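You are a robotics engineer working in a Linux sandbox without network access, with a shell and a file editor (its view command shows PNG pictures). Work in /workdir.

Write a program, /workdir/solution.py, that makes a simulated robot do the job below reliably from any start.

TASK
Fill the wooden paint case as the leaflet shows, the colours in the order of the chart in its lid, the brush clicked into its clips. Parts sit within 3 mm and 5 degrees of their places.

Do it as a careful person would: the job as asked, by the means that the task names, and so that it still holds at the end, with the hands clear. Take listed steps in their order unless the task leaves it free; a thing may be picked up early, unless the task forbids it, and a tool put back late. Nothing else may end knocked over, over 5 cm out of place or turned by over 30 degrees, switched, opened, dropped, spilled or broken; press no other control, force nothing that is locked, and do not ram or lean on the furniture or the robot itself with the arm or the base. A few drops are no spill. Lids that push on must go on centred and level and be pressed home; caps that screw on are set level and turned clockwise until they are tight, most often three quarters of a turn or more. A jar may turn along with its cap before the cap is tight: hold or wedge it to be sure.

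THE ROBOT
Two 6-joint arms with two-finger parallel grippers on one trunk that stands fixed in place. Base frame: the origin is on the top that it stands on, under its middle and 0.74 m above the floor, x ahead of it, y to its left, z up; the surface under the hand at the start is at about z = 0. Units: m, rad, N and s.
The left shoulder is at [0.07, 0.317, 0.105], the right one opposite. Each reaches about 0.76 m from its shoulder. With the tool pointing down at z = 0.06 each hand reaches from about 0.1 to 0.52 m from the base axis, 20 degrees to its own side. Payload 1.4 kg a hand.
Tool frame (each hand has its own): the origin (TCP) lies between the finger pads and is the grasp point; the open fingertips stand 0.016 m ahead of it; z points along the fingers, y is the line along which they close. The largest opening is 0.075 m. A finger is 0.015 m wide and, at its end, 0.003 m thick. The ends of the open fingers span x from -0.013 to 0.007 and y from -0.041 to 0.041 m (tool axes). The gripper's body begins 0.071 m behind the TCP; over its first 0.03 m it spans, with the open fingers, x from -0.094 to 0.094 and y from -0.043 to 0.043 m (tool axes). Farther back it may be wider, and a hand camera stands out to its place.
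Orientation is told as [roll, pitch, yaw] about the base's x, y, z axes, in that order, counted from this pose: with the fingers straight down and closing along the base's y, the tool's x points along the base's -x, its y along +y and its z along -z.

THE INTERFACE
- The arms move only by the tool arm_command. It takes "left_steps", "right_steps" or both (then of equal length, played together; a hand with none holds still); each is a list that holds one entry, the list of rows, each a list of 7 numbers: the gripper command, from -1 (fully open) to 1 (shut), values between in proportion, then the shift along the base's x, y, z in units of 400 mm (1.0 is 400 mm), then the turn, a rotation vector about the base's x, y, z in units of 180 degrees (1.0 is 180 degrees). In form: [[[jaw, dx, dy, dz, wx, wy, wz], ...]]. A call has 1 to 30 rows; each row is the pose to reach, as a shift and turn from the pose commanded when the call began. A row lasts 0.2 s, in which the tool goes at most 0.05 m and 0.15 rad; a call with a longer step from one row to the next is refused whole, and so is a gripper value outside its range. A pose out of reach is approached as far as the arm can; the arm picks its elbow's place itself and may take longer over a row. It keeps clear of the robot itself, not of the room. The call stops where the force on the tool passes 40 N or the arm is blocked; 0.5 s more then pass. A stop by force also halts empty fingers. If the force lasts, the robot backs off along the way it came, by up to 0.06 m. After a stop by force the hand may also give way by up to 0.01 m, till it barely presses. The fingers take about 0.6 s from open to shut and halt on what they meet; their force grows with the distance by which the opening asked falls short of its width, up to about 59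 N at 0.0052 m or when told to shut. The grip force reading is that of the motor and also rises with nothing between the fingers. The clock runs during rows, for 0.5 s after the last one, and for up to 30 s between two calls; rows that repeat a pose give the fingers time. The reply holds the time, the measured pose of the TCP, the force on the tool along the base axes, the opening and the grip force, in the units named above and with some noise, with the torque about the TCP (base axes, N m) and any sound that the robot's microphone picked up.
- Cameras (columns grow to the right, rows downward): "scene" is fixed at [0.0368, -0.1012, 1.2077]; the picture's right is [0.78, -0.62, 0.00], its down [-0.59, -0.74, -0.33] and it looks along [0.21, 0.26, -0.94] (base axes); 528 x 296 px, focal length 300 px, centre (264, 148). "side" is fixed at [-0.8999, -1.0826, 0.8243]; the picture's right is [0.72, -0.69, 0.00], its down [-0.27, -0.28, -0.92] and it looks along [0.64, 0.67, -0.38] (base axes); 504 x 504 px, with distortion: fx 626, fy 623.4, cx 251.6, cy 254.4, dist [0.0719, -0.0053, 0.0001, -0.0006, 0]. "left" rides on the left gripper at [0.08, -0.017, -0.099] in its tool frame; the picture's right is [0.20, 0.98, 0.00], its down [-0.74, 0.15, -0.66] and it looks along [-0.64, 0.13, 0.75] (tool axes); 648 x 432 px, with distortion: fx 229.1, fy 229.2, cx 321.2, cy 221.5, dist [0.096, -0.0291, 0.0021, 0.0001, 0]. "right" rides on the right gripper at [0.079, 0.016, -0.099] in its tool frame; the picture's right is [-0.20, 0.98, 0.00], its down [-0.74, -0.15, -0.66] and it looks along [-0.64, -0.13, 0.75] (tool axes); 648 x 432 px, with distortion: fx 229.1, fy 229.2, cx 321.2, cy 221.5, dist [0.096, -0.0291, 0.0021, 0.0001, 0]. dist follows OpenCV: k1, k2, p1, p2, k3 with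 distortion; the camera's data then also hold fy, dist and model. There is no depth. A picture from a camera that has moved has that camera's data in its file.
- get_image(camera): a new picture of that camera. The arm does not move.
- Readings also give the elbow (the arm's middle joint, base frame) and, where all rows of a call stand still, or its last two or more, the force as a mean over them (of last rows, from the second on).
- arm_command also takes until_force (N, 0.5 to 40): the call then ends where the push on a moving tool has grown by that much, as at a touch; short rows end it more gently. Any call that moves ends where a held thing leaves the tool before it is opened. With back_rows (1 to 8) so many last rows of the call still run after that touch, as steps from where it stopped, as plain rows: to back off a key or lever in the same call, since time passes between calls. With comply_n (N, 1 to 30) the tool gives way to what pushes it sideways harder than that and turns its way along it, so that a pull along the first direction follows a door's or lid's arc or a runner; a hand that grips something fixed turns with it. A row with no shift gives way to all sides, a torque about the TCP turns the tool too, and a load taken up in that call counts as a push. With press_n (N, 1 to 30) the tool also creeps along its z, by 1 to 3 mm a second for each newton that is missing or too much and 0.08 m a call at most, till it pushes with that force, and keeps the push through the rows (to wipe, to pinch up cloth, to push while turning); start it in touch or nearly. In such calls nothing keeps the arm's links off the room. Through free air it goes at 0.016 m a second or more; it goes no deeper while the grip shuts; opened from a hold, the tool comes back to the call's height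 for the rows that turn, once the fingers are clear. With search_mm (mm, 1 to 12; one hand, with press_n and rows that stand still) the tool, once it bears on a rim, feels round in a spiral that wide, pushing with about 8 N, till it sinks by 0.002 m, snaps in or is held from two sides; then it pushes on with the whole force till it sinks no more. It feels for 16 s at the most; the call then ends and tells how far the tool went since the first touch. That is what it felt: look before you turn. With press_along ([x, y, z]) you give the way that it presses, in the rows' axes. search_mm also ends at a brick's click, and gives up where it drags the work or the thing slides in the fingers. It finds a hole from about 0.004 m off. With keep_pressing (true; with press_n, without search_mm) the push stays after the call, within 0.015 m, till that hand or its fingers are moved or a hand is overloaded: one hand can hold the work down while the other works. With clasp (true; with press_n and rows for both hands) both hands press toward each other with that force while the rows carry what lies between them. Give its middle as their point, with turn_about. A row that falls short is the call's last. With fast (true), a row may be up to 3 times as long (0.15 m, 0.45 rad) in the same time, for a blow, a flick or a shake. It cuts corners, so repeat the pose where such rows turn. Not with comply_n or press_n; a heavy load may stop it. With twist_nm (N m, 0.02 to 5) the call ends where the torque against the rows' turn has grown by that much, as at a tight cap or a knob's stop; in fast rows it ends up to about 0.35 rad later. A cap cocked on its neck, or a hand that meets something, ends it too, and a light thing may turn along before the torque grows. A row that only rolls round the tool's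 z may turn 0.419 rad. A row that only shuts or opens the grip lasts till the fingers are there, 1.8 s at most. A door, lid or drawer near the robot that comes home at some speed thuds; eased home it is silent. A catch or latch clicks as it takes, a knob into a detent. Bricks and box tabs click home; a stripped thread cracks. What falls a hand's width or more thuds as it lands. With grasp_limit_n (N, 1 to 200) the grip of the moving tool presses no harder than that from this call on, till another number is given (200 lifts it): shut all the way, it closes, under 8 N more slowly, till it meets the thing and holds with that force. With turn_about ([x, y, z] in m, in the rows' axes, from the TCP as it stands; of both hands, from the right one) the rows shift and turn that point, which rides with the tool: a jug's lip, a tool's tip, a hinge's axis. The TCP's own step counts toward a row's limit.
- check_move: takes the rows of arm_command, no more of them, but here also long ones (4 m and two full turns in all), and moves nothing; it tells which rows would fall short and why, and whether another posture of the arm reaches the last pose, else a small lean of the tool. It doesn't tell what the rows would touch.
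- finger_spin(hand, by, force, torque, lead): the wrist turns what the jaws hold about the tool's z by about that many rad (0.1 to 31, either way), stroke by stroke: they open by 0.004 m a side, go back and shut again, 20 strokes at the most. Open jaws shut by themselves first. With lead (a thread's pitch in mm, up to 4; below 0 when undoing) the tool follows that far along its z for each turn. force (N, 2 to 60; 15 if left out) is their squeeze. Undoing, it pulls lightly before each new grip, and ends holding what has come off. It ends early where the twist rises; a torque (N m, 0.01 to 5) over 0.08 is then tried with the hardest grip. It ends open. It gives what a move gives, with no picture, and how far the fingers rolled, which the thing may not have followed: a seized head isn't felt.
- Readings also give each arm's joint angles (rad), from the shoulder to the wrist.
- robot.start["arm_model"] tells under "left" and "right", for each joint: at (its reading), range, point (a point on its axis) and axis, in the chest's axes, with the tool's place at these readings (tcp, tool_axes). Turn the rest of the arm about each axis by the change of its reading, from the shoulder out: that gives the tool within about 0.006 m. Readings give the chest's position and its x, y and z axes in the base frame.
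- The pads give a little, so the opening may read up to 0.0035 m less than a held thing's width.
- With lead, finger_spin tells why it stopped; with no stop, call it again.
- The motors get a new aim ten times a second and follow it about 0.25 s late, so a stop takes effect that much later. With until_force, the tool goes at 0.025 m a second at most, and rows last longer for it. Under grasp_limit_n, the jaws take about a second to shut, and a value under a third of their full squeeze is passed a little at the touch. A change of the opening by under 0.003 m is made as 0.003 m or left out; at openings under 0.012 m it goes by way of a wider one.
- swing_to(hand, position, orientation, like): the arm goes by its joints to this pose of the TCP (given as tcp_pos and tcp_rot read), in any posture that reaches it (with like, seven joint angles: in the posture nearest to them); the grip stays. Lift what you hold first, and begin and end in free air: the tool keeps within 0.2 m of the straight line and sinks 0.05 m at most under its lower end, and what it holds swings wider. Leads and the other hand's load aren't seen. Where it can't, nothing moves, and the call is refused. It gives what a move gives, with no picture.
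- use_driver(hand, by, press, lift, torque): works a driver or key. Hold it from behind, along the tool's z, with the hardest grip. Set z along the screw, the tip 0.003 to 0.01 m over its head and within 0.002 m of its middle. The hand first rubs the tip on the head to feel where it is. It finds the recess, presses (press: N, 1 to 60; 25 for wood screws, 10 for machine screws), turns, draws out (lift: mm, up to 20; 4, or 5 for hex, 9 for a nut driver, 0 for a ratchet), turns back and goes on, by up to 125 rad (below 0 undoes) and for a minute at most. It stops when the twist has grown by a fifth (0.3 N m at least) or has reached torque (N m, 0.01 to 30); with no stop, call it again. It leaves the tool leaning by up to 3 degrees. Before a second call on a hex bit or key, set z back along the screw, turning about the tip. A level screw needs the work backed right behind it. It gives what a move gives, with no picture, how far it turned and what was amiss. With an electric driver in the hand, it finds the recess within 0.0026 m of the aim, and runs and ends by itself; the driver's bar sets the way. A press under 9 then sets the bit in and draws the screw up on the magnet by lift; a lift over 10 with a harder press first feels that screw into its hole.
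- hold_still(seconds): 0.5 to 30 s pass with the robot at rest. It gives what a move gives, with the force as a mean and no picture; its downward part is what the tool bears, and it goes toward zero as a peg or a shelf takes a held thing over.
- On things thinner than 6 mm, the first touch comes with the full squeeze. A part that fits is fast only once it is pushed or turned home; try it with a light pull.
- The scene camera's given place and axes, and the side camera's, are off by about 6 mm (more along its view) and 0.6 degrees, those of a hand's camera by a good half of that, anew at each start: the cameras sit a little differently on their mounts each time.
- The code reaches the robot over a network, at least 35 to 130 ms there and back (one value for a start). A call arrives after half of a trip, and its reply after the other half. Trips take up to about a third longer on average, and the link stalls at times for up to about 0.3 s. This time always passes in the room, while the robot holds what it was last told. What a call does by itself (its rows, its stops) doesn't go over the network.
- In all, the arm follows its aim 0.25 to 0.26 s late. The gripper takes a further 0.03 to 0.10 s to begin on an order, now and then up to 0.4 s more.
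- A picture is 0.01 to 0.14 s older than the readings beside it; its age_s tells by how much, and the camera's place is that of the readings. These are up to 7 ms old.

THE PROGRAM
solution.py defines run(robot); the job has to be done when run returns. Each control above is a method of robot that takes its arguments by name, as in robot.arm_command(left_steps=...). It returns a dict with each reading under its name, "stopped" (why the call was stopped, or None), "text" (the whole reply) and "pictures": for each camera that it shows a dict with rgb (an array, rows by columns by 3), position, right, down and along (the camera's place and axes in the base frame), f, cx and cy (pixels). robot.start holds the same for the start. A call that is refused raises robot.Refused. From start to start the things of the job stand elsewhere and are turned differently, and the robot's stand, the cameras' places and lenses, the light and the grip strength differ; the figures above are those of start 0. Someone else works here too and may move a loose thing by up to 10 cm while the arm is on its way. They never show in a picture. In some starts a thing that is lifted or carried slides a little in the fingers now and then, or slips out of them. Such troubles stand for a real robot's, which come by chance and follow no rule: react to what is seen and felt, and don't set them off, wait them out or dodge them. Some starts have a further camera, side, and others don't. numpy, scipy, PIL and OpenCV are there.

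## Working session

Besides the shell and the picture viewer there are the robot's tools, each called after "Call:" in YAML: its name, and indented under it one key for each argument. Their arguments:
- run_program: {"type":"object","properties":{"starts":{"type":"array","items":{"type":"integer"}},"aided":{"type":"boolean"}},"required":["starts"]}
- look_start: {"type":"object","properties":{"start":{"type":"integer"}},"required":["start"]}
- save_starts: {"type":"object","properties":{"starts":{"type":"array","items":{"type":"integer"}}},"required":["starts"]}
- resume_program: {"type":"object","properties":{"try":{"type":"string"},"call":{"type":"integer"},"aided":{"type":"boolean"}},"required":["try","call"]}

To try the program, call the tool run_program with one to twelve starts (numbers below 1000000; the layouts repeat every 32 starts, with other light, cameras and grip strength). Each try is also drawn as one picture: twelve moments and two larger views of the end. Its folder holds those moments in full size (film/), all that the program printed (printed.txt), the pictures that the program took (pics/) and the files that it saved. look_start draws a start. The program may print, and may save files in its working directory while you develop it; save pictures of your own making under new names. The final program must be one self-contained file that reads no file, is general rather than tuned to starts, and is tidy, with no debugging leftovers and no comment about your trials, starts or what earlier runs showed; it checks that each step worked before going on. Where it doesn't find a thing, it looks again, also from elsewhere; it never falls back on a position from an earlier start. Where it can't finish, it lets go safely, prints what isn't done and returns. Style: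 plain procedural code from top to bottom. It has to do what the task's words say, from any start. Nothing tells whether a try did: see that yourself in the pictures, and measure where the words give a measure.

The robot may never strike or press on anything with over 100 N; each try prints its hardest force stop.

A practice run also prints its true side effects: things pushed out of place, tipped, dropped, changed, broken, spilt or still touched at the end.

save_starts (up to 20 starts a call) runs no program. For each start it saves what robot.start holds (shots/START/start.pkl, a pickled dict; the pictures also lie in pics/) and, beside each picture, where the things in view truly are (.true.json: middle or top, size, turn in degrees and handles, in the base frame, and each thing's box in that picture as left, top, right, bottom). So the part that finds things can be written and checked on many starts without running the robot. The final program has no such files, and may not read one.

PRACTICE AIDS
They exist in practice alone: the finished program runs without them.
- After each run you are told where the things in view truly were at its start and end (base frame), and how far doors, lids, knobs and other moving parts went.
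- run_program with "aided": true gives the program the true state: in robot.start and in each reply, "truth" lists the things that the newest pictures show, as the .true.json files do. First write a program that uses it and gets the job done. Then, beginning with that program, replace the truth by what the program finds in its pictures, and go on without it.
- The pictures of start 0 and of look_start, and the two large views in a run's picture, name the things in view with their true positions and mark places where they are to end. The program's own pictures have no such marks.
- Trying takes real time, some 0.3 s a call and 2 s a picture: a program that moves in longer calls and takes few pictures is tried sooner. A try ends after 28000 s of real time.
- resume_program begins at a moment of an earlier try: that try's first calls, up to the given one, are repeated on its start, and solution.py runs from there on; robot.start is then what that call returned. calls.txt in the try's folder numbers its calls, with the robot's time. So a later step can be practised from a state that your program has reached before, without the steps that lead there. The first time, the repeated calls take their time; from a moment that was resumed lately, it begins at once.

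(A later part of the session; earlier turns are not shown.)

```bash
cd /workdir; ls; wc -l src/*.py
```

```text
R.pkl
a2.py
base.py
cal1.py
cal2.py
coldata.pkl
coldata2.pkl
d19.py
dbg.py
dig.sh
e1.py
e2.py
e3.py
e4.py
e5.py
ed.py
f1.py
f2.py
fake.py
holds.pkl
kin.py
lib.py
m2.py
m3.py
m4.py
meas.py
mk.sh
mont.py
mv.py
p0.py
p1.py
p2.py
p3.py
p4.py
p5.py
pics
q0.py
q1.py
q2.py
q3.py
q4.py
q5.py
q6.py
q7.py
q8.py
r1.py
r2.py
r3.py
r4.py
r5.py
r6.py
r7.py
runs
s1.py
s10.py
s11.py
s12.py
s13.py
s14.py
s15.py
s2.py
s3.py
s4.py
s5.py
s6.py
s7.py
s8.py
s9.py
selfcol.pkl
shots
solution.py
src
src_019
start0
t1.py
t2.py
t3.py
t4.py
t5.py
t6.py
t7.py
t8.py
u0.py
u1.py
u2.py
u3.py
u4.py
u5.py
u6.py
u7.py
u8.py
v
vis0.py
   179 src/a_geom.py
   121 src/b_shapes.py
    96 src/c_grips.py
   185 src/d_move.py
   105 src/e_view.py
   317 src/f_fit.py
   226 src/g_find.py
   241 src/h_survey.py
   136 src/i_plan.py
   342 src/j_handle.py
   139 src/z_run.py
  2087 total
```

```bash
cd /workdir; cat src/g_find.py
```

```text
# ---------------------------------------------------------------- finding things by their colours

def probes(points, *labels):
    """Points of a thing (mm) with the colours that they may show."""
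    return np.array(points, float) * MM, np.isin(np.arange(7), labels)


def outline(half_x, half_y, z, count=4):
    along = np.linspace(-1, 1, count)
    return np.vstack([grid(along * half_x, [-half_y, half_y], [z]), grid([-half_x, half_x], along[1:-1] * half_y, [z])])


def on_lid(x, y, z):
    return apply(LID, grid(x, y, z) * MM) / MM


def on_sheet(y, z):
    return apply(SHEET, grid([0], y, z) * MM) / MM


ROUND = circle(0, 0, 1, 0, 0, 12)[:, :3] / MM
PROBES = {
    'case': [probes(np.vstack([outline(143, 72, 24, 5), outline(100, 30, 10, 3)]), WOOD, PINK),
             probes(on_lid([-140, -50, 50, 140], [12], [146]), WOOD, PINK),
             probes(np.vstack([grid([-120, -40, 40, 120], [-88], [12]), grid([-160, 160], [-50, 0, 50], [12])]), TABLE)],
    'leaflet': [probes(on_sheet(np.linspace(-202, 202, 6), [10, 30]), PALE), probes(on_sheet([-202, 202], [80, 160, 240]), PALE),
                probes(on_sheet([-135, -100, -65, 80, 120], [70]), WOOD, PINK, OTHER),
                probes(grid([-7, -25], np.linspace(-200, 200, 5), [0]), TABLE),
                probes(grid([5, 20], [218, 235], [6]), TABLE), probes(grid([5, 20], [-218, -235], [6]), TABLE)],
    'insert': [probes(np.vstack([outline(106, 66, 10, 5), outline(70, 12, 10, 3)]), PALE),
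               probes(np.vstack([outline(116, 76, 6, 5), outline(130, 90, 6)]), TABLE, WOOD)],
    'eraser': [probes(np.vstack([outline(18, 5, 25), outline(18, 5, 12, 2)]), PINK),
               probes(np.vstack([outline(24, 12, 27), outline(26, 14, 10, 2)]), TABLE, PALE, WOOD, OTHER)],
    'dipper': [probes(np.vstack([ROUND * 17.5, ROUND[::3] * 8]) + [0, 0, 34], PALE, OTHER),
               probes(ROUND * 23 + [0, 0, 34], TABLE, WOOD)],
    'brush': [probes(grid([-50, -30, -10, 10, 30], [0], [0]), GREEN), probes(grid(np.linspace(-78, 37, 12), [0], [0]), GREEN, OTHER),
              probes(grid([45, 55, 65, 75], [0], [0]), WOOD, PINK),
              probes(np.vstack([grid([-75, -55, 55, 75], [-7, 7], [0]), grid([-91, 91], [0], [0])]), TABLE, PALE)],
}


def agreement(kind, views, poses):
    """For each pose and each group of probes, how well the views bear it out (0.5 where unseen)."""
    points = apply(poses, np.vstack([p for p, _ in PROBES[kind]]))
    allowed = np.vstack([np.tile(a, (len(p), 1)) for p, a in PROBES[kind]])
    votes, count = np.zeros((2,) + points.shape[:2])
    centres = poses[:, :3, 3] + [0, 0, .015]
    for view in views:
        ray = view.pose[:3, 3] - centres
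        weight = np.minimum(1, (.3 / norm(ray)) ** 2) * np.clip(ray[:, 2] / norm(ray) / .3 - 1, 0, 1)
        use = np.flatnonzero((weight > .05) & ~hidden(view.pose[None, :3, 3], centres, tall_blocks(kind))[0])
        P = apply(inv(view.pose), points[use])
        uv = np.clip(pixels(view, P) + .5, 0, np.array(view.labels.shape[::-1]) - 1).astype(int)
        labels = view.labels[uv[..., 1], uv[..., 0]] * (P[..., 2] > .03)
        votes[use] += weight[use, None] * allowed[np.arange(len(allowed)), labels]
        count[use] += weight[use, None] * (labels > 0)
    share = (votes + .02) / (count + .04)
    ends = np.cumsum([len(p) for p, _ in PROBES[kind]])
    return np.stack([group.mean(1) for group in np.split(share, ends[:-1], 1)], 1)


def vacant(poses, name):
    """Whether these poses lie on the table and off all other things."""
    balls = np.c_[poses[:, :2, 3], np.full(len(poses), .008), np.full(len(poses), .005)][:, None]
    clear = (distances(balls, standing([name])[len(BLOCKS['stand']):]) > 0) & (distances(balls, BLOCKS['stand']) > -.012)
    on_table = (poses[:, :2, 3] @ WALL_NORMALS < world.table_reach - .06 * (name == 'leaflet')).all(1)
    return clear & on_table & (poses[:, 0, 3] > -.1)


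def search(thing, views, rest=np.eye(4), near=None):
    """The pose, resting as given, in which the views show this thing best, and its agreement."""
    points, allowed = PROBES[thing.kind][0]
    points = apply(rest, points)
    seeds = []
    for view in views:
        spots = np.argwhere(allowed[view.labels[::2, ::2]])[:, ::-1] * 2.
        if len(spots):
            ground, steep = on_level(view, spots[RANDOM.integers(len(spots), size=min(2000, 3 * len(spots)))], points[:, 2].mean())
            seeds += list(ground[steep > .4])
    seeds = np.reshape(seeds, (-1, 3))
    yaws = RANDOM.uniform(-np.pi, np.pi, len(seeds)) / (3 if thing.kind == 'leaflet' else 1)
    anchor = points[RANDOM.integers(len(points), size=len(seeds))]
    poses = flat(seeds[:, 0], seeds[:, 1], yaws) @ shift(-anchor[:, 0], -anchor[:, 1], 0)
    if near is not None:
        poses = poses[norm(poses[:, :2, 3] - near[:2, 3]) < .16]
    poses = RANDOM.permutation(poses[vacant(poses, thing.name)])[:4000] if len(poses) else poses
    if not len(poses):
        return None, 0
    scores = agreement(thing.kind, views, poses @ rest).mean(1)
    size = np.ptp(points[:, :2], axis=0).max()
    for step, keep in enumerate((40, 30, 20, 10, 6, 4, 3, 2, 1)):
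        poses = poses[np.argsort(-scores)[:keep]]
        jolt = RANDOM.normal(size=(3, len(poses), 20 + 6 * step)) * .65 ** step
        jolt[:, :, 0] = 0
        tries = poses[:, None] @ flat(.12 * size * jolt[0], .12 * size * jolt[1], .3 * jolt[2])
        scores = agreement(thing.kind, views, tries.reshape(-1, 4, 4) @ rest).mean(1) * vacant(tries.reshape(-1, 4, 4), thing.name)
        scores = scores.reshape(tries.shape[:2])
        poses, scores = tries[np.arange(len(poses)), scores.argmax(1)], scores.max(1)
    return poses[0] @ rest, scores[0]


# The colours of the chart, in its order, as they look where the table looks like TABLE_COLOUR.
CHART = {'yellow': (229, 205, 31), 'orange': (224, 113, 43), 'red': (184, 58, 54), 'pink': (223, 106, 153),
         'purple': (96, 61, 137), 'blue': (53, 78, 159), 'teal': (48, 139, 138), 'green': (68, 129, 64),
         'gold': (178, 134, 52), 'beige': (213, 182, 139), 'brown': (102, 65, 52), 'grey': (119, 119, 121),
         'black': (52, 50, 47), 'white': (236, 231, 223)}
TABLE_COLOUR = np.array([128, 142, 156.])


def labels_at(view, points):
    uv = np.clip(project(view, points) + .5, 0, np.array(view.labels.shape[::-1]) - 1).astype(int)
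    return view.labels[uv[..., 1], uv[..., 0]]


def colour_misfit(view, rgb, pose):
    """How far a colour is from each of the chart's, in the light that the table has round this pose.

    The cameras differ a little in gain and cast, and much in their black level.
    """
    warm, green, _ = view.table - tints(TABLE_COLOUR)
    cast = np.exp([warm / 2 - green, 0, -warm / 2 - green])
    ring = apply(level(pose), outline(24, 30, 0, 6) * MM)
    table = sample(view.rgb, project(view, ring))[labels_at(view, ring) == TABLE] / cast
    light = np.percentile(table.mean(1), 75) if len(table) > 4 else .85 * np.exp(view.table[2])
    chart = np.array(list(CHART.values())) / 140
    modes = np.stack([.04 * chart, .1 * (1 - chart), .012 * chart * [1, 0, -1]], 2)
    miss = rgb / cast / light - chart
    return np.sqrt((miss * np.linalg.solve(modes @ modes.swapaxes(1, 2) + np.eye(3) * .012 ** 2, miss[..., None])[..., 0]).sum(1))


def loose_pans(view):
    """Pans that stand on the table in this view, each with its pose and its colour."""
    pans = []
    for patch in paint_patches(view):
        around = labels_at(view, apply(patch.pose, outline(22, 28, 12, 5) * MM))
        if (around == TABLE).sum() >= max(5, .45 * (around != UNSEEN).sum()):
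            seen = inv(view.pose) @ patch.pose
            misfit = colour_misfit(view, patch.colour, patch.pose)
            fit = fit_edges(view, seen, edges_of('pan', seen, white=misfit[-1] == misfit.min()), spread_of(2, 4, 2, 6))
            if fit.support > SUPPORT['pan']:
                pans.append(Bag(view=view, seen=fit.pose, support=fit.support, misfit=misfit))
    return pans



# ---------------------------------------------------------------- finding a part that has been dropped

FACES = np.array([np.eye(4), spin(1, np.pi)] + [spin(axis, angle) for axis in (0, 1) for angle in (np.pi / 2, -np.pi / 2)])


def trace_edges(view):
    """Note the picture's edge pixels and, for eight directions, how far each pixel is from an edge that runs that way."""
    smooth = cv2.GaussianBlur(np.sqrt(np.float32(view.rgb) + 10) * 2, (0, 0), .7)
    dx, dy = (cv2.Sobel(smooth, cv2.CV_32F, k, 1 - k) for k in (1, 0))
    channel = (dx ** 2 + dy ** 2).argmax(2)[..., None]
    dx, dy = (np.take_along_axis(d, channel, 2)[..., 0] for d in (dx, dy))
    thin = (cv2.Canny(np.int16(16 * dx), np.int16(16 * dy), 40, 80, L2gradient=True) > 0) & (view.mask > 0)
    view.edge_pixels, angle = np.argwhere(thin)[:, ::-1] * 1., np.arctan2(dy, dx)
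    view.to_edge = np.float16([cv2.distanceTransform(np.uint8(~thin | (np.abs(np.sin(angle - way)) < .92)), cv2.DIST_L2, 3).clip(0, 99)
                               for way in np.arange(8) * np.pi / 8])


def edge_agreement(thing, views, poses, tolerance, count=60):
    """For each pose of a small part, the share of its edges that the views show to within the tolerance."""
    edges = SOLIDS[thing.kind][np.linspace(0, len(SOLIDS[thing.kind]) - 1, count).astype(int)]
    middles = (poses @ BLOCKS[thing.kind][0][0])[:, :3, 3]
    blocks = standing([thing.name])
    found, total = np.full(len(poses), .03 * count), np.full(len(poses), .1 * count)
    for view in views:
        eye, seen = view.pose[:3, 3], inv(view.pose) @ poses
        P = apply(seen, edges[:, :3])
        uv = pixels(view, P)
        step = pixels(view, apply(seen, edges[:, :3] + 1e-4 * edges[:, 3:6])) - uv
        way = np.round(np.arctan2(step[..., 1], step[..., 0]) * 8 / np.pi).astype(int) % 8
        u, v = np.moveaxis(np.clip(uv + .5, 0, np.array(view.mask.shape[::-1]) - 1).astype(int), -1, 0)
        weight = np.minimum(1, (.25 / norm(eye - middles)) ** 2) * ~hidden(eye[None], middles + [0, 0, .005], blocks)[0]
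        weight = weight[:, None] * showing(edges, apply(inv(poses), [eye])[:, 0]) * view.mask[v, u] * (P[..., 2] > .03)
        found += (weight / (1 + (view.to_edge[way, v, u] * P[..., 2] / view.focal[0] / tolerance) ** 2)).sum(1)
        total += weight.sum(1)
    return found / total


def paint_shown(thing, views, pose):
    """Positive if the views show a pan's paint where it should be and not on its bottom, negative if the other way round."""
    votes = []
    for view, (z, side) in [(view, face) for view in views for face in ((.016, 1), (0, -1))]:
        point = apply(pose, [[0, 0, z]])
        ray = view.pose[:3, 3] - point[0]
        if side * ray @ pose[:3, 2] > .3 * norm(ray) and in_sight(view, point, standing([thing.name]))[0]:
            misfit = colour_misfit(view, sample(view.rgb, project(view, point))[0], pose) / 20
            votes.append(side * np.clip(misfit[-1] - misfit[list(CHART).index(thing.name)], -.3, .3))
    return np.sum(votes) / (len(votes) + .5)


def search_fallen(thing, views):
    """The pose, on any of its faces, in which the views show a part best near where it fell; and its agreement."""
    blocks = [(pose, half + .004, rounding) for pose, half, rounding in standing([thing.name])]
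    seeds = []
    for view in views:
        if not hasattr(view, 'to_edge'):
            trace_edges(view)
        points, steep = on_level(view, view.edge_pixels, .012)
        points = points[steep > .4]
        seeds += list(points[~hidden(view.pose[None, :3, 3], points, blocks)[0]])
    seeds = np.reshape(seeds, (-1, 3))
    seeds = seeds[vacant(shift(*seeds.T), thing.name)] if len(seeds) else seeds
    if not len(seeds):
        return None, 0
    chance = np.exp(-norm((seeds - thing.last[:3, 3])[:, :2]) / .05)
    seeds = seeds[RANDOM.choice(len(seeds), 1500, p=chance / chance.sum())] + RANDOM.normal(size=(1500, 3)) * .007
    best = []
    for rest in grounded(thing.kind, FACES):
        poses = flat(seeds[:, 0], seeds[:, 1], RANDOM.uniform(-np.pi, np.pi, len(seeds)))
        scores = edge_agreement(thing, views, poses @ rest, .004, 36)
        for step, keep in enumerate((24, 12, 8, 5, 3, 2, 1, 1)):
            poses = poses[np.argsort(-scores)[:keep]]
            jolt = RANDOM.normal(size=(3, len(poses), 24 + 4 * step)) * .68 ** step
            jolt[:, :, 0] = 0
            tries = (poses[:, None] @ flat(.004 * jolt[0], .004 * jolt[1], .25 * jolt[2])).reshape(-1, 4, 4)
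            scores = edge_agreement(thing, views, tries @ rest, .0012 + .002 * .6 ** step, 50 + 10 * step)
            scores = (scores * vacant(tries, thing.name)).reshape(len(poses), -1)
            poses, scores = tries.reshape(len(poses), -1, 4, 4)[np.arange(len(poses)), scores.argmax(1)], scores.max(1)
        paint = paint_shown(thing, views, poses[0] @ rest) if thing.kind == 'pan' else 0
        best.append((poses[0] @ rest, scores[0] + .3 * paint))
    return max(best, key=lambda entry: entry[1])
```

```bash
cd /workdir; cat src/z_run.py
```

```text
def lay_out():
    """The things of the job, in the leaflet's order."""
    names = ['case', 'leaflet', 'rest', 'insert', *CHART, 'first dipper', 'second dipper', 'eraser', 'brush']
    world.things = {name: Bag(name=name, kind='pan' if name in CHART else name.split()[-1], pose=None,
                              last=None, body=None, held=False, fallen=False, done=False, holds_tried=[])
                    for name in names}
    world.views, world.sightings, world.surveyed, world.case_shift = [], [], False, np.zeros(3)


def first_glance(robot):
    """The table reaches at least as far as the hands start out, and as far as the scene camera shows it."""
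    hands = np.array([robot.start[name + '_tcp_pos'][:2] for name in ('left', 'right')])
    world.table_reach = (hands @ WALL_NORMALS).max(0) + .1
    extend_table(as_view(robot.start['pictures']['scene']))


def find_fallen(thing, views):
    pose, score = search_fallen(thing, views)
    if score > .6:
        if thing.kind == 'eraser' and pose[2, 2] < -.5:
            pose = level(pose)
        thing.pose, thing.fallen = pose, tilt_of(pose) > 30 * DEG


def seek(thing):
    """Look for a thing that is lost: round its last place first, and then all over the table."""
    case = world.things['case']
    views, weights = [], within_reach(world.arms)
    if thing.last is not None:
        weights = .03 * weights + around(thing.last)
    elif case.pose is not None:
        weights = .1 * weights + sum(around(case.pose @ shift(x, .14, 0), .08) for x in (-.1, 0, .1))
    for count in range(1, 8):
        look_further(world.arms, views, weights)
        identify(views)
        if thing.pose is None and views and thing.name in SEATS and thing.last is not None:
            if world.things[SEATS[thing.name].parent].pose is not None and off_seat(thing, thing.last)[0] < .03:
                check_seat(views[-1], thing)
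            if thing.pose is None and thing.kind in SMALL and count in ((3, 5, 7) if thing.fallen else (7,)):
                find_fallen(thing, views)
        if thing.pose is not None:
            return
    thing.fallen = False


def recover():
    """After a trouble: find out what the hands still hold, put that down safely, and get the fingers clear."""
    for arm in world.arms:
        thing = arm.held
        if thing and arm.width < .003:
            thing.pose, thing.held, arm.held = tool_now(arm) @ thing.in_hand, False, None
            thing.fallen, thing.holds_tried = thing.kind in SMALL, []
            lose(thing)
    for arm in world.arms:
        if arm.astray:
            arm.astray = False
            swing(arm, np.clip(arm.q, LOWER, UPPER))
        if arm.parked:
            continue
        if not arm.held:
            set_jaws(arm, max(arm.opening, arm.width + .006))
        if tool_now(arm)[2, 3] < .06:
            draw_back(arm)


def attempt(step, *arguments):
    """Do a step; if it goes wrong, say so and get ready to go on."""
    for action in (lambda: step(*arguments), recover, recover):
        try:
            action()
            return
        except (Trouble, world.robot.Refused) as trouble:
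            print(trouble)


def carry_on(thing):
    """Bring a part one stage nearer to its seat."""
    case = world.things['case']
    if case.pose is None:
        seek(case)
    if case.pose is None:
        raise Trouble('the case cannot be found')
    for arm in world.arms:
        if arm.held and not (arm.held is thing and put_in(arm)):
            set_down(arm, free_spots(arm.held))
    if thing.pose is None:
        seek(thing)
    if thing.done:
        return
    pick = None if thing.pose is None else plan_pick(thing)
    if (not pick or pick.cost > 16 and not thing.fallen or case_astray()) and world.things['insert'].done:
        goal = better_case_pose(thing)
        if goal is not None:
            slide_case(goal)
            return
    if not pick:
        raise Trouble(f"the {thing.name} cannot be {'found' if thing.pose is None else 'gripped'}")
    pick_up(thing, pick)
    if pick.spots or not put_in(pick.arm):
        set_down(pick.arm, pick.spots or free_spots(thing))


def inspect():
    """Look at the case from above and check every part that has been put in."""
    views = []
    for _ in range(3):
        look_further(world.arms, views, around(world.things['case'].pose))
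    for thing in contents()[1:]:
        quality = sight_quality(np.array([view.pose for view in views]), thing.pose[None, :3, 3] + [0, 0, .016], tall_blocks())
        check_seat(views[quality.argmax()], thing)


def stand_clear(arm):
    if arm.held:
        set_down(arm, free_spots(arm.held))
    park(arm)


def run(robot):
    lay_out()
    first_glance(robot)
    wake_up(robot)
    survey()
    for _ in range(3):
        for name in SEATS:
            thing = world.things[name]
            for _ in range(8):
                if not thing.done and (name == 'insert' or world.things['insert'].done):
                    attempt(carry_on, thing)
        if world.things['insert'].done and world.things['case'].pose is not None:
            attempt(inspect)
        if len(contents()) == len(SEATS):
            break
    for arm in world.arms:
        attempt(stand_clear, arm)
    left = [name for name in SEATS if not world.things[name].done]
    print('not done: ' + ', '.join(left) if left else 'The case is filled.')
```

```bash
cd /workdir; cat src/j_handle.py
```

```text
# ---------------------------------------------------------------- handling the parts

def tool_now(arm):
    return true_tool(arm, arm.q)


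def steer(arm, tools, pushes=None, pace=.012):
    """Move through true tool poses, allowing for sag and friction; at each, push with the given force."""
    aims, q, drag = [arm.aim], arm.q, arm.drag
    for tool, push in zip(tools, np.zeros((len(tools), 3)) if pushes is None else pushes):
        goal = readings_for(arm, tool)
        q, drag = goal, np.clip(drag + 4 * (goal - q), -FRICTION, FRICTION)
        aims.append(np.clip(goal + arm.sag + drag + give(goal, push), LOWER - .01, UPPER + .01))
    return play(arm, [q for a, b in zip(aims, aims[1:]) for q in eased(arm, a, b, pace)] + aims[-1:])


def reach(arm, tool, tolerance=1.2 * MM):
    """Bring the tool to a pose in free air."""
    for _ in range(5):
        steer(arm, [tool])
        note_sag(arm, .6)
        if norm((tool - tool_now(arm))[:3, 3] * [1, 1, .7]) < tolerance:
            break


def relax(arm):
    """Stop pushing."""
    steer(arm, [tool_now(arm)], [[0, 0, -.3]])


def draw_back(arm):
    """Raise the tool: straight up if that is within reach and has room, or else at a slant."""
    size = np.linspace(0, 1.5, 150)
    jolt = RANDOM.normal(size=(len(size), 6)) * size[:, None] * [.012, .012, 0, .04, .1, .03]
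    ends = shift(jolt[:, 0], jolt[:, 1], HOVER) @ tool_now(arm) @ motion(jolt * [0, 0, 0, 1, 1, 1])
    start = np.clip(arm.q, LOWER, UPPER)
    steps = start + np.multiply.outer([.2, .4, .7, 1], readings_for(arm, ends) - start)
    room = room_for(arm, floor=0.)(steps.reshape(-1, 6)).reshape(4, -1)
    steer(arm, [ends[(np.minimum(room, .005).sum(0) - .005 * size).argmax()]])


def set_jaws(arm, opening, **options):
    play(arm, [arm.aim] * 3, opening, **options)


def locate(view, thing, spread=spread_of(2, 1.5, .5, 2)):
    """Bring a thing's pose up to date; tells whether the picture bears it out."""
    fit = thing.pose is not None and measure(view, thing, thing.pose, spread)
    if fit and fit.support > SUPPORT[thing.kind]:
        set_pose(thing, fit.place)
        return True
    return False


# How far a part may be from where it was gripped, in the tool's axes: as it is, and after it has slid.
IN_GRIP = np.diag(np.r_[np.array([1.2, .4, 1.2]) * MM, np.array([.6, 2, .6]) * DEG])
SLID = np.diag(np.r_[np.array([4, .6, 4]) * MM, np.array([1.5, 10, 1.5]) * DEG])


def look_at_load(arm):
    """Take a picture and measure how the part sits in the fingers."""
    thing, view = arm.held, look(arm)
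    if arm.width < .003:
        raise Trouble(f'the {thing.name} has slipped out')
    tool = view.pose @ inv(true_mount(arm))
    tight, loose = (measure(view, thing, tool @ thing.gripped, adjoint(inv(thing.gripped)) @ s) for s in (IN_GRIP, SLID))
    if tight and loose.support > SUPPORT[thing.kind] and loose.clarity > tight.clarity + .1:
        thing.in_hand = thing.gripped = true_mount(arm) @ loose.pose
    elif tight and tight.support > SUPPORT[thing.kind]:
        thing.in_hand = true_mount(arm) @ tight.pose
    thing.pose = tool @ thing.in_hand
    return view


def take_hold(thing, pick):
    """Go to the part, making sure of its place on the way, and shut the fingers on it."""
    arm, width = pick.arm, pick.grip['width']

    def tool(distance):
        return along(pick.way, distance) @ settled(thing.pose) @ pick.hold

    travel(arm, readings_for(arm, tool(HOVER)), width + PICK_GAP)
    planned, view = thing.pose, look(arm)
    learn_from(view)
    if not locate(view, thing, spread_of(3, 2, .5, 4)):
        lose(world.things['case'] if thing.done else thing)
        identify([view])
        raise Trouble(f'the {thing.name} is not where it was')
    if norm(twist(inv(planned) @ thing.pose) * [1, 1, .7, .05, .05, .05 * (thing.kind != 'dipper')]) > .012:
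        raise Trouble(f'the {thing.name} has been moved')
    reach(arm, tool(.016), 2 * MM)
    if not locate(look(arm), thing):
        raise Trouble(f'the {thing.name} is out of sight')
    reach(arm, tool(0))
    set_jaws(arm, 0, grasp_limit_n=SQUEEZE[thing.kind])
    if not .5 * width - .001 < arm.width < width + .004:
        raise Trouble(f'the {thing.name} is not between the fingers')


def pick_up(thing, pick):
    arm = pick.arm
    thing.holds_tried, thing.ways_tried = thing.holds_tried + [pick.grip['pose']], []
    take_hold(thing, pick)
    error = twist(inv(tool_now(arm)) @ settled(thing.pose) @ pick.hold)
    thing.in_hand = thing.gripped = motion(error * [1, 0, 1, 0, 1, 0]) @ inv(pick.hold)
    arm.held, thing.held, thing.body = thing, True, None
    steer(arm, [along(pick.way, HOVER) @ tool_now(arm)], pace=.02)
    look_at_load(arm)


def held_costs(arm, paths):
    grip = np.array([(inv(arm.held.in_hand), arm.width + .001, 0)], GRIP)
    return put_costs(arm, paths, grip, obstacles(arm, [arm.held.name]), SLACK)[:, 0]


def let_go(arm, thing):
    """Open as far as there is room, and draw back."""
    relax(arm)
    widths = arm.width + np.array([.0045, .007, .01, .014])
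    room = clearance(arm, np.tile(np.clip(arm.q, LOWER, UPPER), (len(widths), 1)), widths, obstacles(arm, [thing.name]))
    set_jaws(arm, widths[max(0, (room > min(.0015, room[0] - 1e-4)).sum() - 1) * (room[0] > .0005)])
    arm.held, thing.held = None, False
    draw_back(arm)


def set_down(arm, spots):
    """Stand the part on the table, where it can be gripped anew; or, if this grip can't, tip it toward upright."""
    thing, (paths, onward) = arm.held, spots
    rests, extra = np.eye(4)[None], [0]
    if thing.kind in SMALL:
        turned, left = tipped(thing.kind, thing.in_hand)
        rests, extra = np.vstack([rests, grounded(thing.kind, turned)]), np.r_[0, left + 6]
    paths = paths[:, None, None] @ TURNS[thing.kind][:, None, None] @ rests[:, None]
    cost = np.broadcast_to(onward[:, None, None] / (1 + 3 * thing.fallen) + extra, paths.shape[:3]).ravel()
    paths = paths.reshape(-1, len(LIFTS), 4, 4)
    cost = cost + held_costs(arm, paths) + RANDOM.uniform(0, .5 * len(thing.holds_tried), len(cost))
    if not np.isfinite(cost).any():
        raise Trouble(f'there is nowhere to set the {thing.name} down')
    path = paths[cost.argmin()]
    travel(arm, readings_for(arm, path[-1] @ inv(thing.in_hand)))
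    learn_from(look_at_load(arm))
    reach(arm, path[1] @ inv(thing.in_hand), 2 * MM)
    steer(arm, [path[0] @ inv(thing.in_hand)] * 2, [[0, 0, 0], [0, 0, -1]], .005)
    thing.pose = level(tool_now(arm) @ thing.in_hand, .004 * (thing.kind == 'brush'))
    thing.fallen = thing.kind in SMALL and tilt_of(path[0]) > 10 * DEG
    let_go(arm, thing)
    view = look(arm)
    if thing.fallen or not locate(view, thing, spread_of(3, 2, .5, 5)):
        lose(thing)
        identify([view])


def off_seat(thing, pose):
    """How far a part at this pose is from its place: sideways, upward and in tilt."""
    place = SEATS[thing.name]
    T = inv(world.things[place.parent].pose @ place.home) @ pose
    return norm(T[:2, 3]), T[2, 3], np.arcsin(min(1, norm(T[2, :1 if thing.kind == 'brush' else 2])))


def slide_in(arm, tools, lead):
    """Dip the leading end in, slide up to the wall and level out, with a light push and a little shaking.

    If the part comes to rest on the rim, it is tried again a little to either side.
    """
    def push(path, steps):
        steer(arm, [path[step[0]] for step in steps], apply(spin(2, lead), np.array(steps)[:, 1:] * [1, 1, -1]), .006)

    across, highest = spin(2, lead)[:3, 1], -np.inf
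    across *= np.sign(across @ tools[HOME, :3, 0]) * (1 if arm.held.kind == 'pan' else .6)
    for offset in np.array([.2, 1.5, -1.1, 2.7, -2.3, 0, 3.9, -3.5]) * MM:
        path = along(across, offset) @ tools
        push(path, [(READY, 0, 0, 0), (READY, 0, 0, 0), (DIPPED, 0, 0, 0), (DIPPED, 0, 0, 1), (DIPPED, 0, 1.1, 1.3),
                    (DIPPED, 0, -1.1, 1.3), (DIPPED, 0, 0, 1.3)])
        height = tool_now(arm)[2, 3] - path[DIPPED, 2, 3]
        highest = max(highest, height)
        if height < max(2.1 * MM, highest - 3 * MM):
            push(path, [(AGAINST, .8, .6, 1.5), (AGAINST, 1.2, -.6, 1.5), (AGAINST, 1.2, 0, 2), (HOME, .5, 0, 2), (HOME, 0, .8, 2.5),
                        (HOME, -.8, 0, 2.5), (HOME, 0, -.8, 2.5), (HOME, .4, 0, 2.5), (HOME, 0, 0, 1.2)])
            return


def click_in(arm, tools):
    """Lay the brush into the clips and press it, harder and harder, until it is heard to snap in."""
    axis, across = (tools[HOME] @ arm.held.in_hand)[:3, :2].T
    world.heard = ''
    for offset in (0, 1.6 * MM, -1.6 * MM):
        home = along(axis, offset) @ tools[HOME]
        steer(arm, [shift(0, 0, 3 * MM) @ home] + [home] * 4,
              np.outer([0, 0, .8, -.8, 0], across) - np.outer([0, 1.5, 2, 2, 2], [0, 0, 1]), .006)
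        for force in (12, 19, 26, 32):
            if 'snap' not in world.heard:
                steer(arm, [home], [[0, 0, -force]], .008)
        steer(arm, [home], [[0, 0, -1]])
        if 'snap' in world.heard:
            return True
    return False


def find_parent(view, parent):
    """Make sure of the place of what a part goes into; if it is not there, the case has to be looked for."""
    if not locate(view, parent) and not locate(view, parent, spread_of(6, 5, 1, 3)):
        lose(world.things['case'])
        identify([view])
        raise Trouble(f'the {parent.name} is not where it was')


def put_in(arm):
    """Put the part into its seat, and let go only when it is seen to be in; False if this grip doesn't get it there."""
    thing = arm.held
    place = SEATS[thing.name]
    parent = world.things[place.parent]
    while len(thing.ways_tried) < 3:
        cost = held_costs(arm, seat_paths(thing)) + sum(2 * (place.leads == lead) for lead in thing.ways_tried)
        if not np.isfinite(cost).any():
            return False
        k = cost.argmin()
        thing.ways_tried.append(place.leads[k])
        travel(arm, readings_for(arm, seat_paths(thing)[k, ABOVE] @ inv(thing.in_hand)))
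        view = look_at_load(arm)
        learn_from(view)
        find_parent(view, parent)
        if np.isinf(held_costs(arm, seat_paths(thing)[k, None])[0]):
            continue
        for _ in range(4):
            reach(arm, seat_paths(thing)[k, READY] @ inv(thing.in_hand), .9 * MM)
            locate(look_at_load(arm), parent, spread_of(1, 1, .3, .5))
            if norm((seat_paths(thing)[k, READY] - thing.pose)[:2, 3]) < 1.2 * MM:
                break
        tools = seat_paths(thing)[k] @ inv(thing.in_hand)
        if thing.kind == 'brush':
            seated = click_in(arm, tools)
        else:
            slide_in(arm, tools, heading(parent.pose) + place.leads[k])
            locate(look_at_load(arm), parent, spread_of(1.5, 1.5, .4, .6))
            sideways, upward, _ = off_seat(thing, thing.pose)
            seated = sideways < 7 * MM and upward < 4.3 * MM
        if seated:
            let_go(arm, thing)
            thing.pose, thing.done, thing.fallen = parent.pose @ place.home, True, False
            check_seat(look(arm), thing)
            return True
        relax(arm)
        draw_back(arm)
    return False


def check_seat(view, thing):
    """Tell from a picture whether a part sits in its place; if the picture leaves that open, nothing changes."""
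    place = SEATS[thing.name]
    parent = world.things[place.parent]
    if thing.kind == 'brush' or not locate(view, parent):
        return
    home, upright = parent.pose @ place.home, Bag(name=thing.name, kind=thing.kind, fallen=False, held=False)
    tight, loose = (measure(view, upright, home, s) for s in (spread_of(.7, .7, 1, 1), spread_of(3, 3, 7, 5)))
    if tight and tight.share > .4:
        fit = loose if loose.clarity > max(.7, tight.clarity + .16) else tight
        sideways, upward, tilt = off_seat(thing, fit.place)
        if fit.support > .68:
            thing.done = sideways < 2.5 * MM and upward < 2 * MM and tilt < 5 * DEG
            thing.pose, thing.fallen = home if thing.done else fit.place, False
        elif fit.support < .7 * SUPPORT[thing.kind]:
            lose(thing)


def put_aside(thing):
    pick = thing.kind in GRIPS and plan_pick(thing, direct=False)
    if not pick:
        raise Trouble(f'the {thing.name} cannot be gripped')
    pick_up(thing, pick)
    set_down(pick.arm, pick.spots)


def in_the_way(goal):
    """The things that the case would run into on its way to this pose."""
    case = world.things['case']
    blocks = [b for share in (.3, .6, 1) for b in placed('case', along((goal - case.pose)[:3, 3], share) @ case.pose)]

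    def gap(thing, blocks):
        return distances(np.pad(apply(thing.pose, surface_points(thing.kind)), ((0, 0), (0, 1))), blocks)

    return [thing for thing in world.things.values() if thing.pose is not None and thing is not case and not thing.done
            and gap(thing, blocks) < min(.006, gap(thing, placed('case', case.pose)) - .001)]


def hardship(thing):
    """How hard it is to get at the part and at its seat. A part that is not found is taken to be under the lid."""
    case = world.things['case']
    if thing.pose is None:
        return 60 + 500 * world.case_shift @ case.pose[:3, 1]
    pick = best_pick(thing, fallen_grips(thing) if thing.fallen else GRIPS[thing.kind], lambda arm, useful: 0)
    rough = not pick and thing.kind in SMALL and not thing.fallen and best_pick(thing, rough_grips(thing.kind), lambda arm, useful: 5)
    seat_cost = min((seat_costs(arm, thing) + GRIPS[thing.kind]['cost']).min() for arm in world.arms)
    return ((pick or rough).cost if pick or rough else 60) + min(seat_cost, 30)


def case_astray():
    return norm(world.case_shift) > CASE_PLAY + .005


def better_case_pose(thing):
    """Where the case should stand to make this part easier; None if moving it would not help."""
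    case = world.things['case']
    now, best, least = case.pose, None, hardship(thing) - 3 + 25 * case_astray()
    for distance, way in grid([CASE_PLAY, 2 * CASE_PLAY], heading(now) + np.arange(0, 360, 30) * DEG):
        goal = shift(*distance * np.array([np.cos(way), np.sin(way), 0]) - world.case_shift) @ now
        blocking = in_the_way(goal)
        corners = apply(goal, surface_points('case'))
        on_table = (corners[:, :2] @ WALL_NORMALS < world.table_reach).all()
        if on_table and distances(np.pad(corners, ((0, 0), (0, 1))), BLOCKS['stand']) > .01 and all(
                other.kind in GRIPS and other is not thing for other in blocking):
            set_pose(case, goal)
            cost = hardship(thing) + len(blocking) + 25 * (distance > CASE_PLAY)
            set_pose(case, now)
            if cost < least:
                best, least = goal, cost
    return best


def slide_case(goal):
    """Clear the way, and slide the case over the table by a clip of the insert."""
    case, insert = world.things['case'], world.things['insert']
    for thing in in_the_way(goal):
        put_aside(thing)
    pick = best_pick(insert, GRIPS['insert'], lambda arm, useful: 0)
    if not pick or in_the_way(goal):
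        raise Trouble('the case cannot be moved')
    arm, push = pick.arm, np.array([0, 0, -1.])
    take_hold(insert, pick)
    start, way, case.body = tool_now(arm), (goal - case.pose)[:3, 3] * [1, 1, 0], None
    for share in np.minimum(1, np.arange(1, 36) * .006 / norm(way)):
        steer(arm, [along(way, share) @ start], [push], .006)
        miss = share * way - (tool_now(arm) - start)[:3, 3]
        push[:2] = np.clip(push[:2] + 120 * miss[:2], -12, 12)
        if share == 1 and norm(miss[:2]) < .003:
            break
    before = case.pose
    set_pose(case, level(tool_now(arm) @ inv(start) @ case.pose))
    world.case_shift = world.case_shift + (case.pose - before)[:3, 3] * [1, 1, 0]
    let_go(arm, insert)
    find_parent(look(arm), insert)
```

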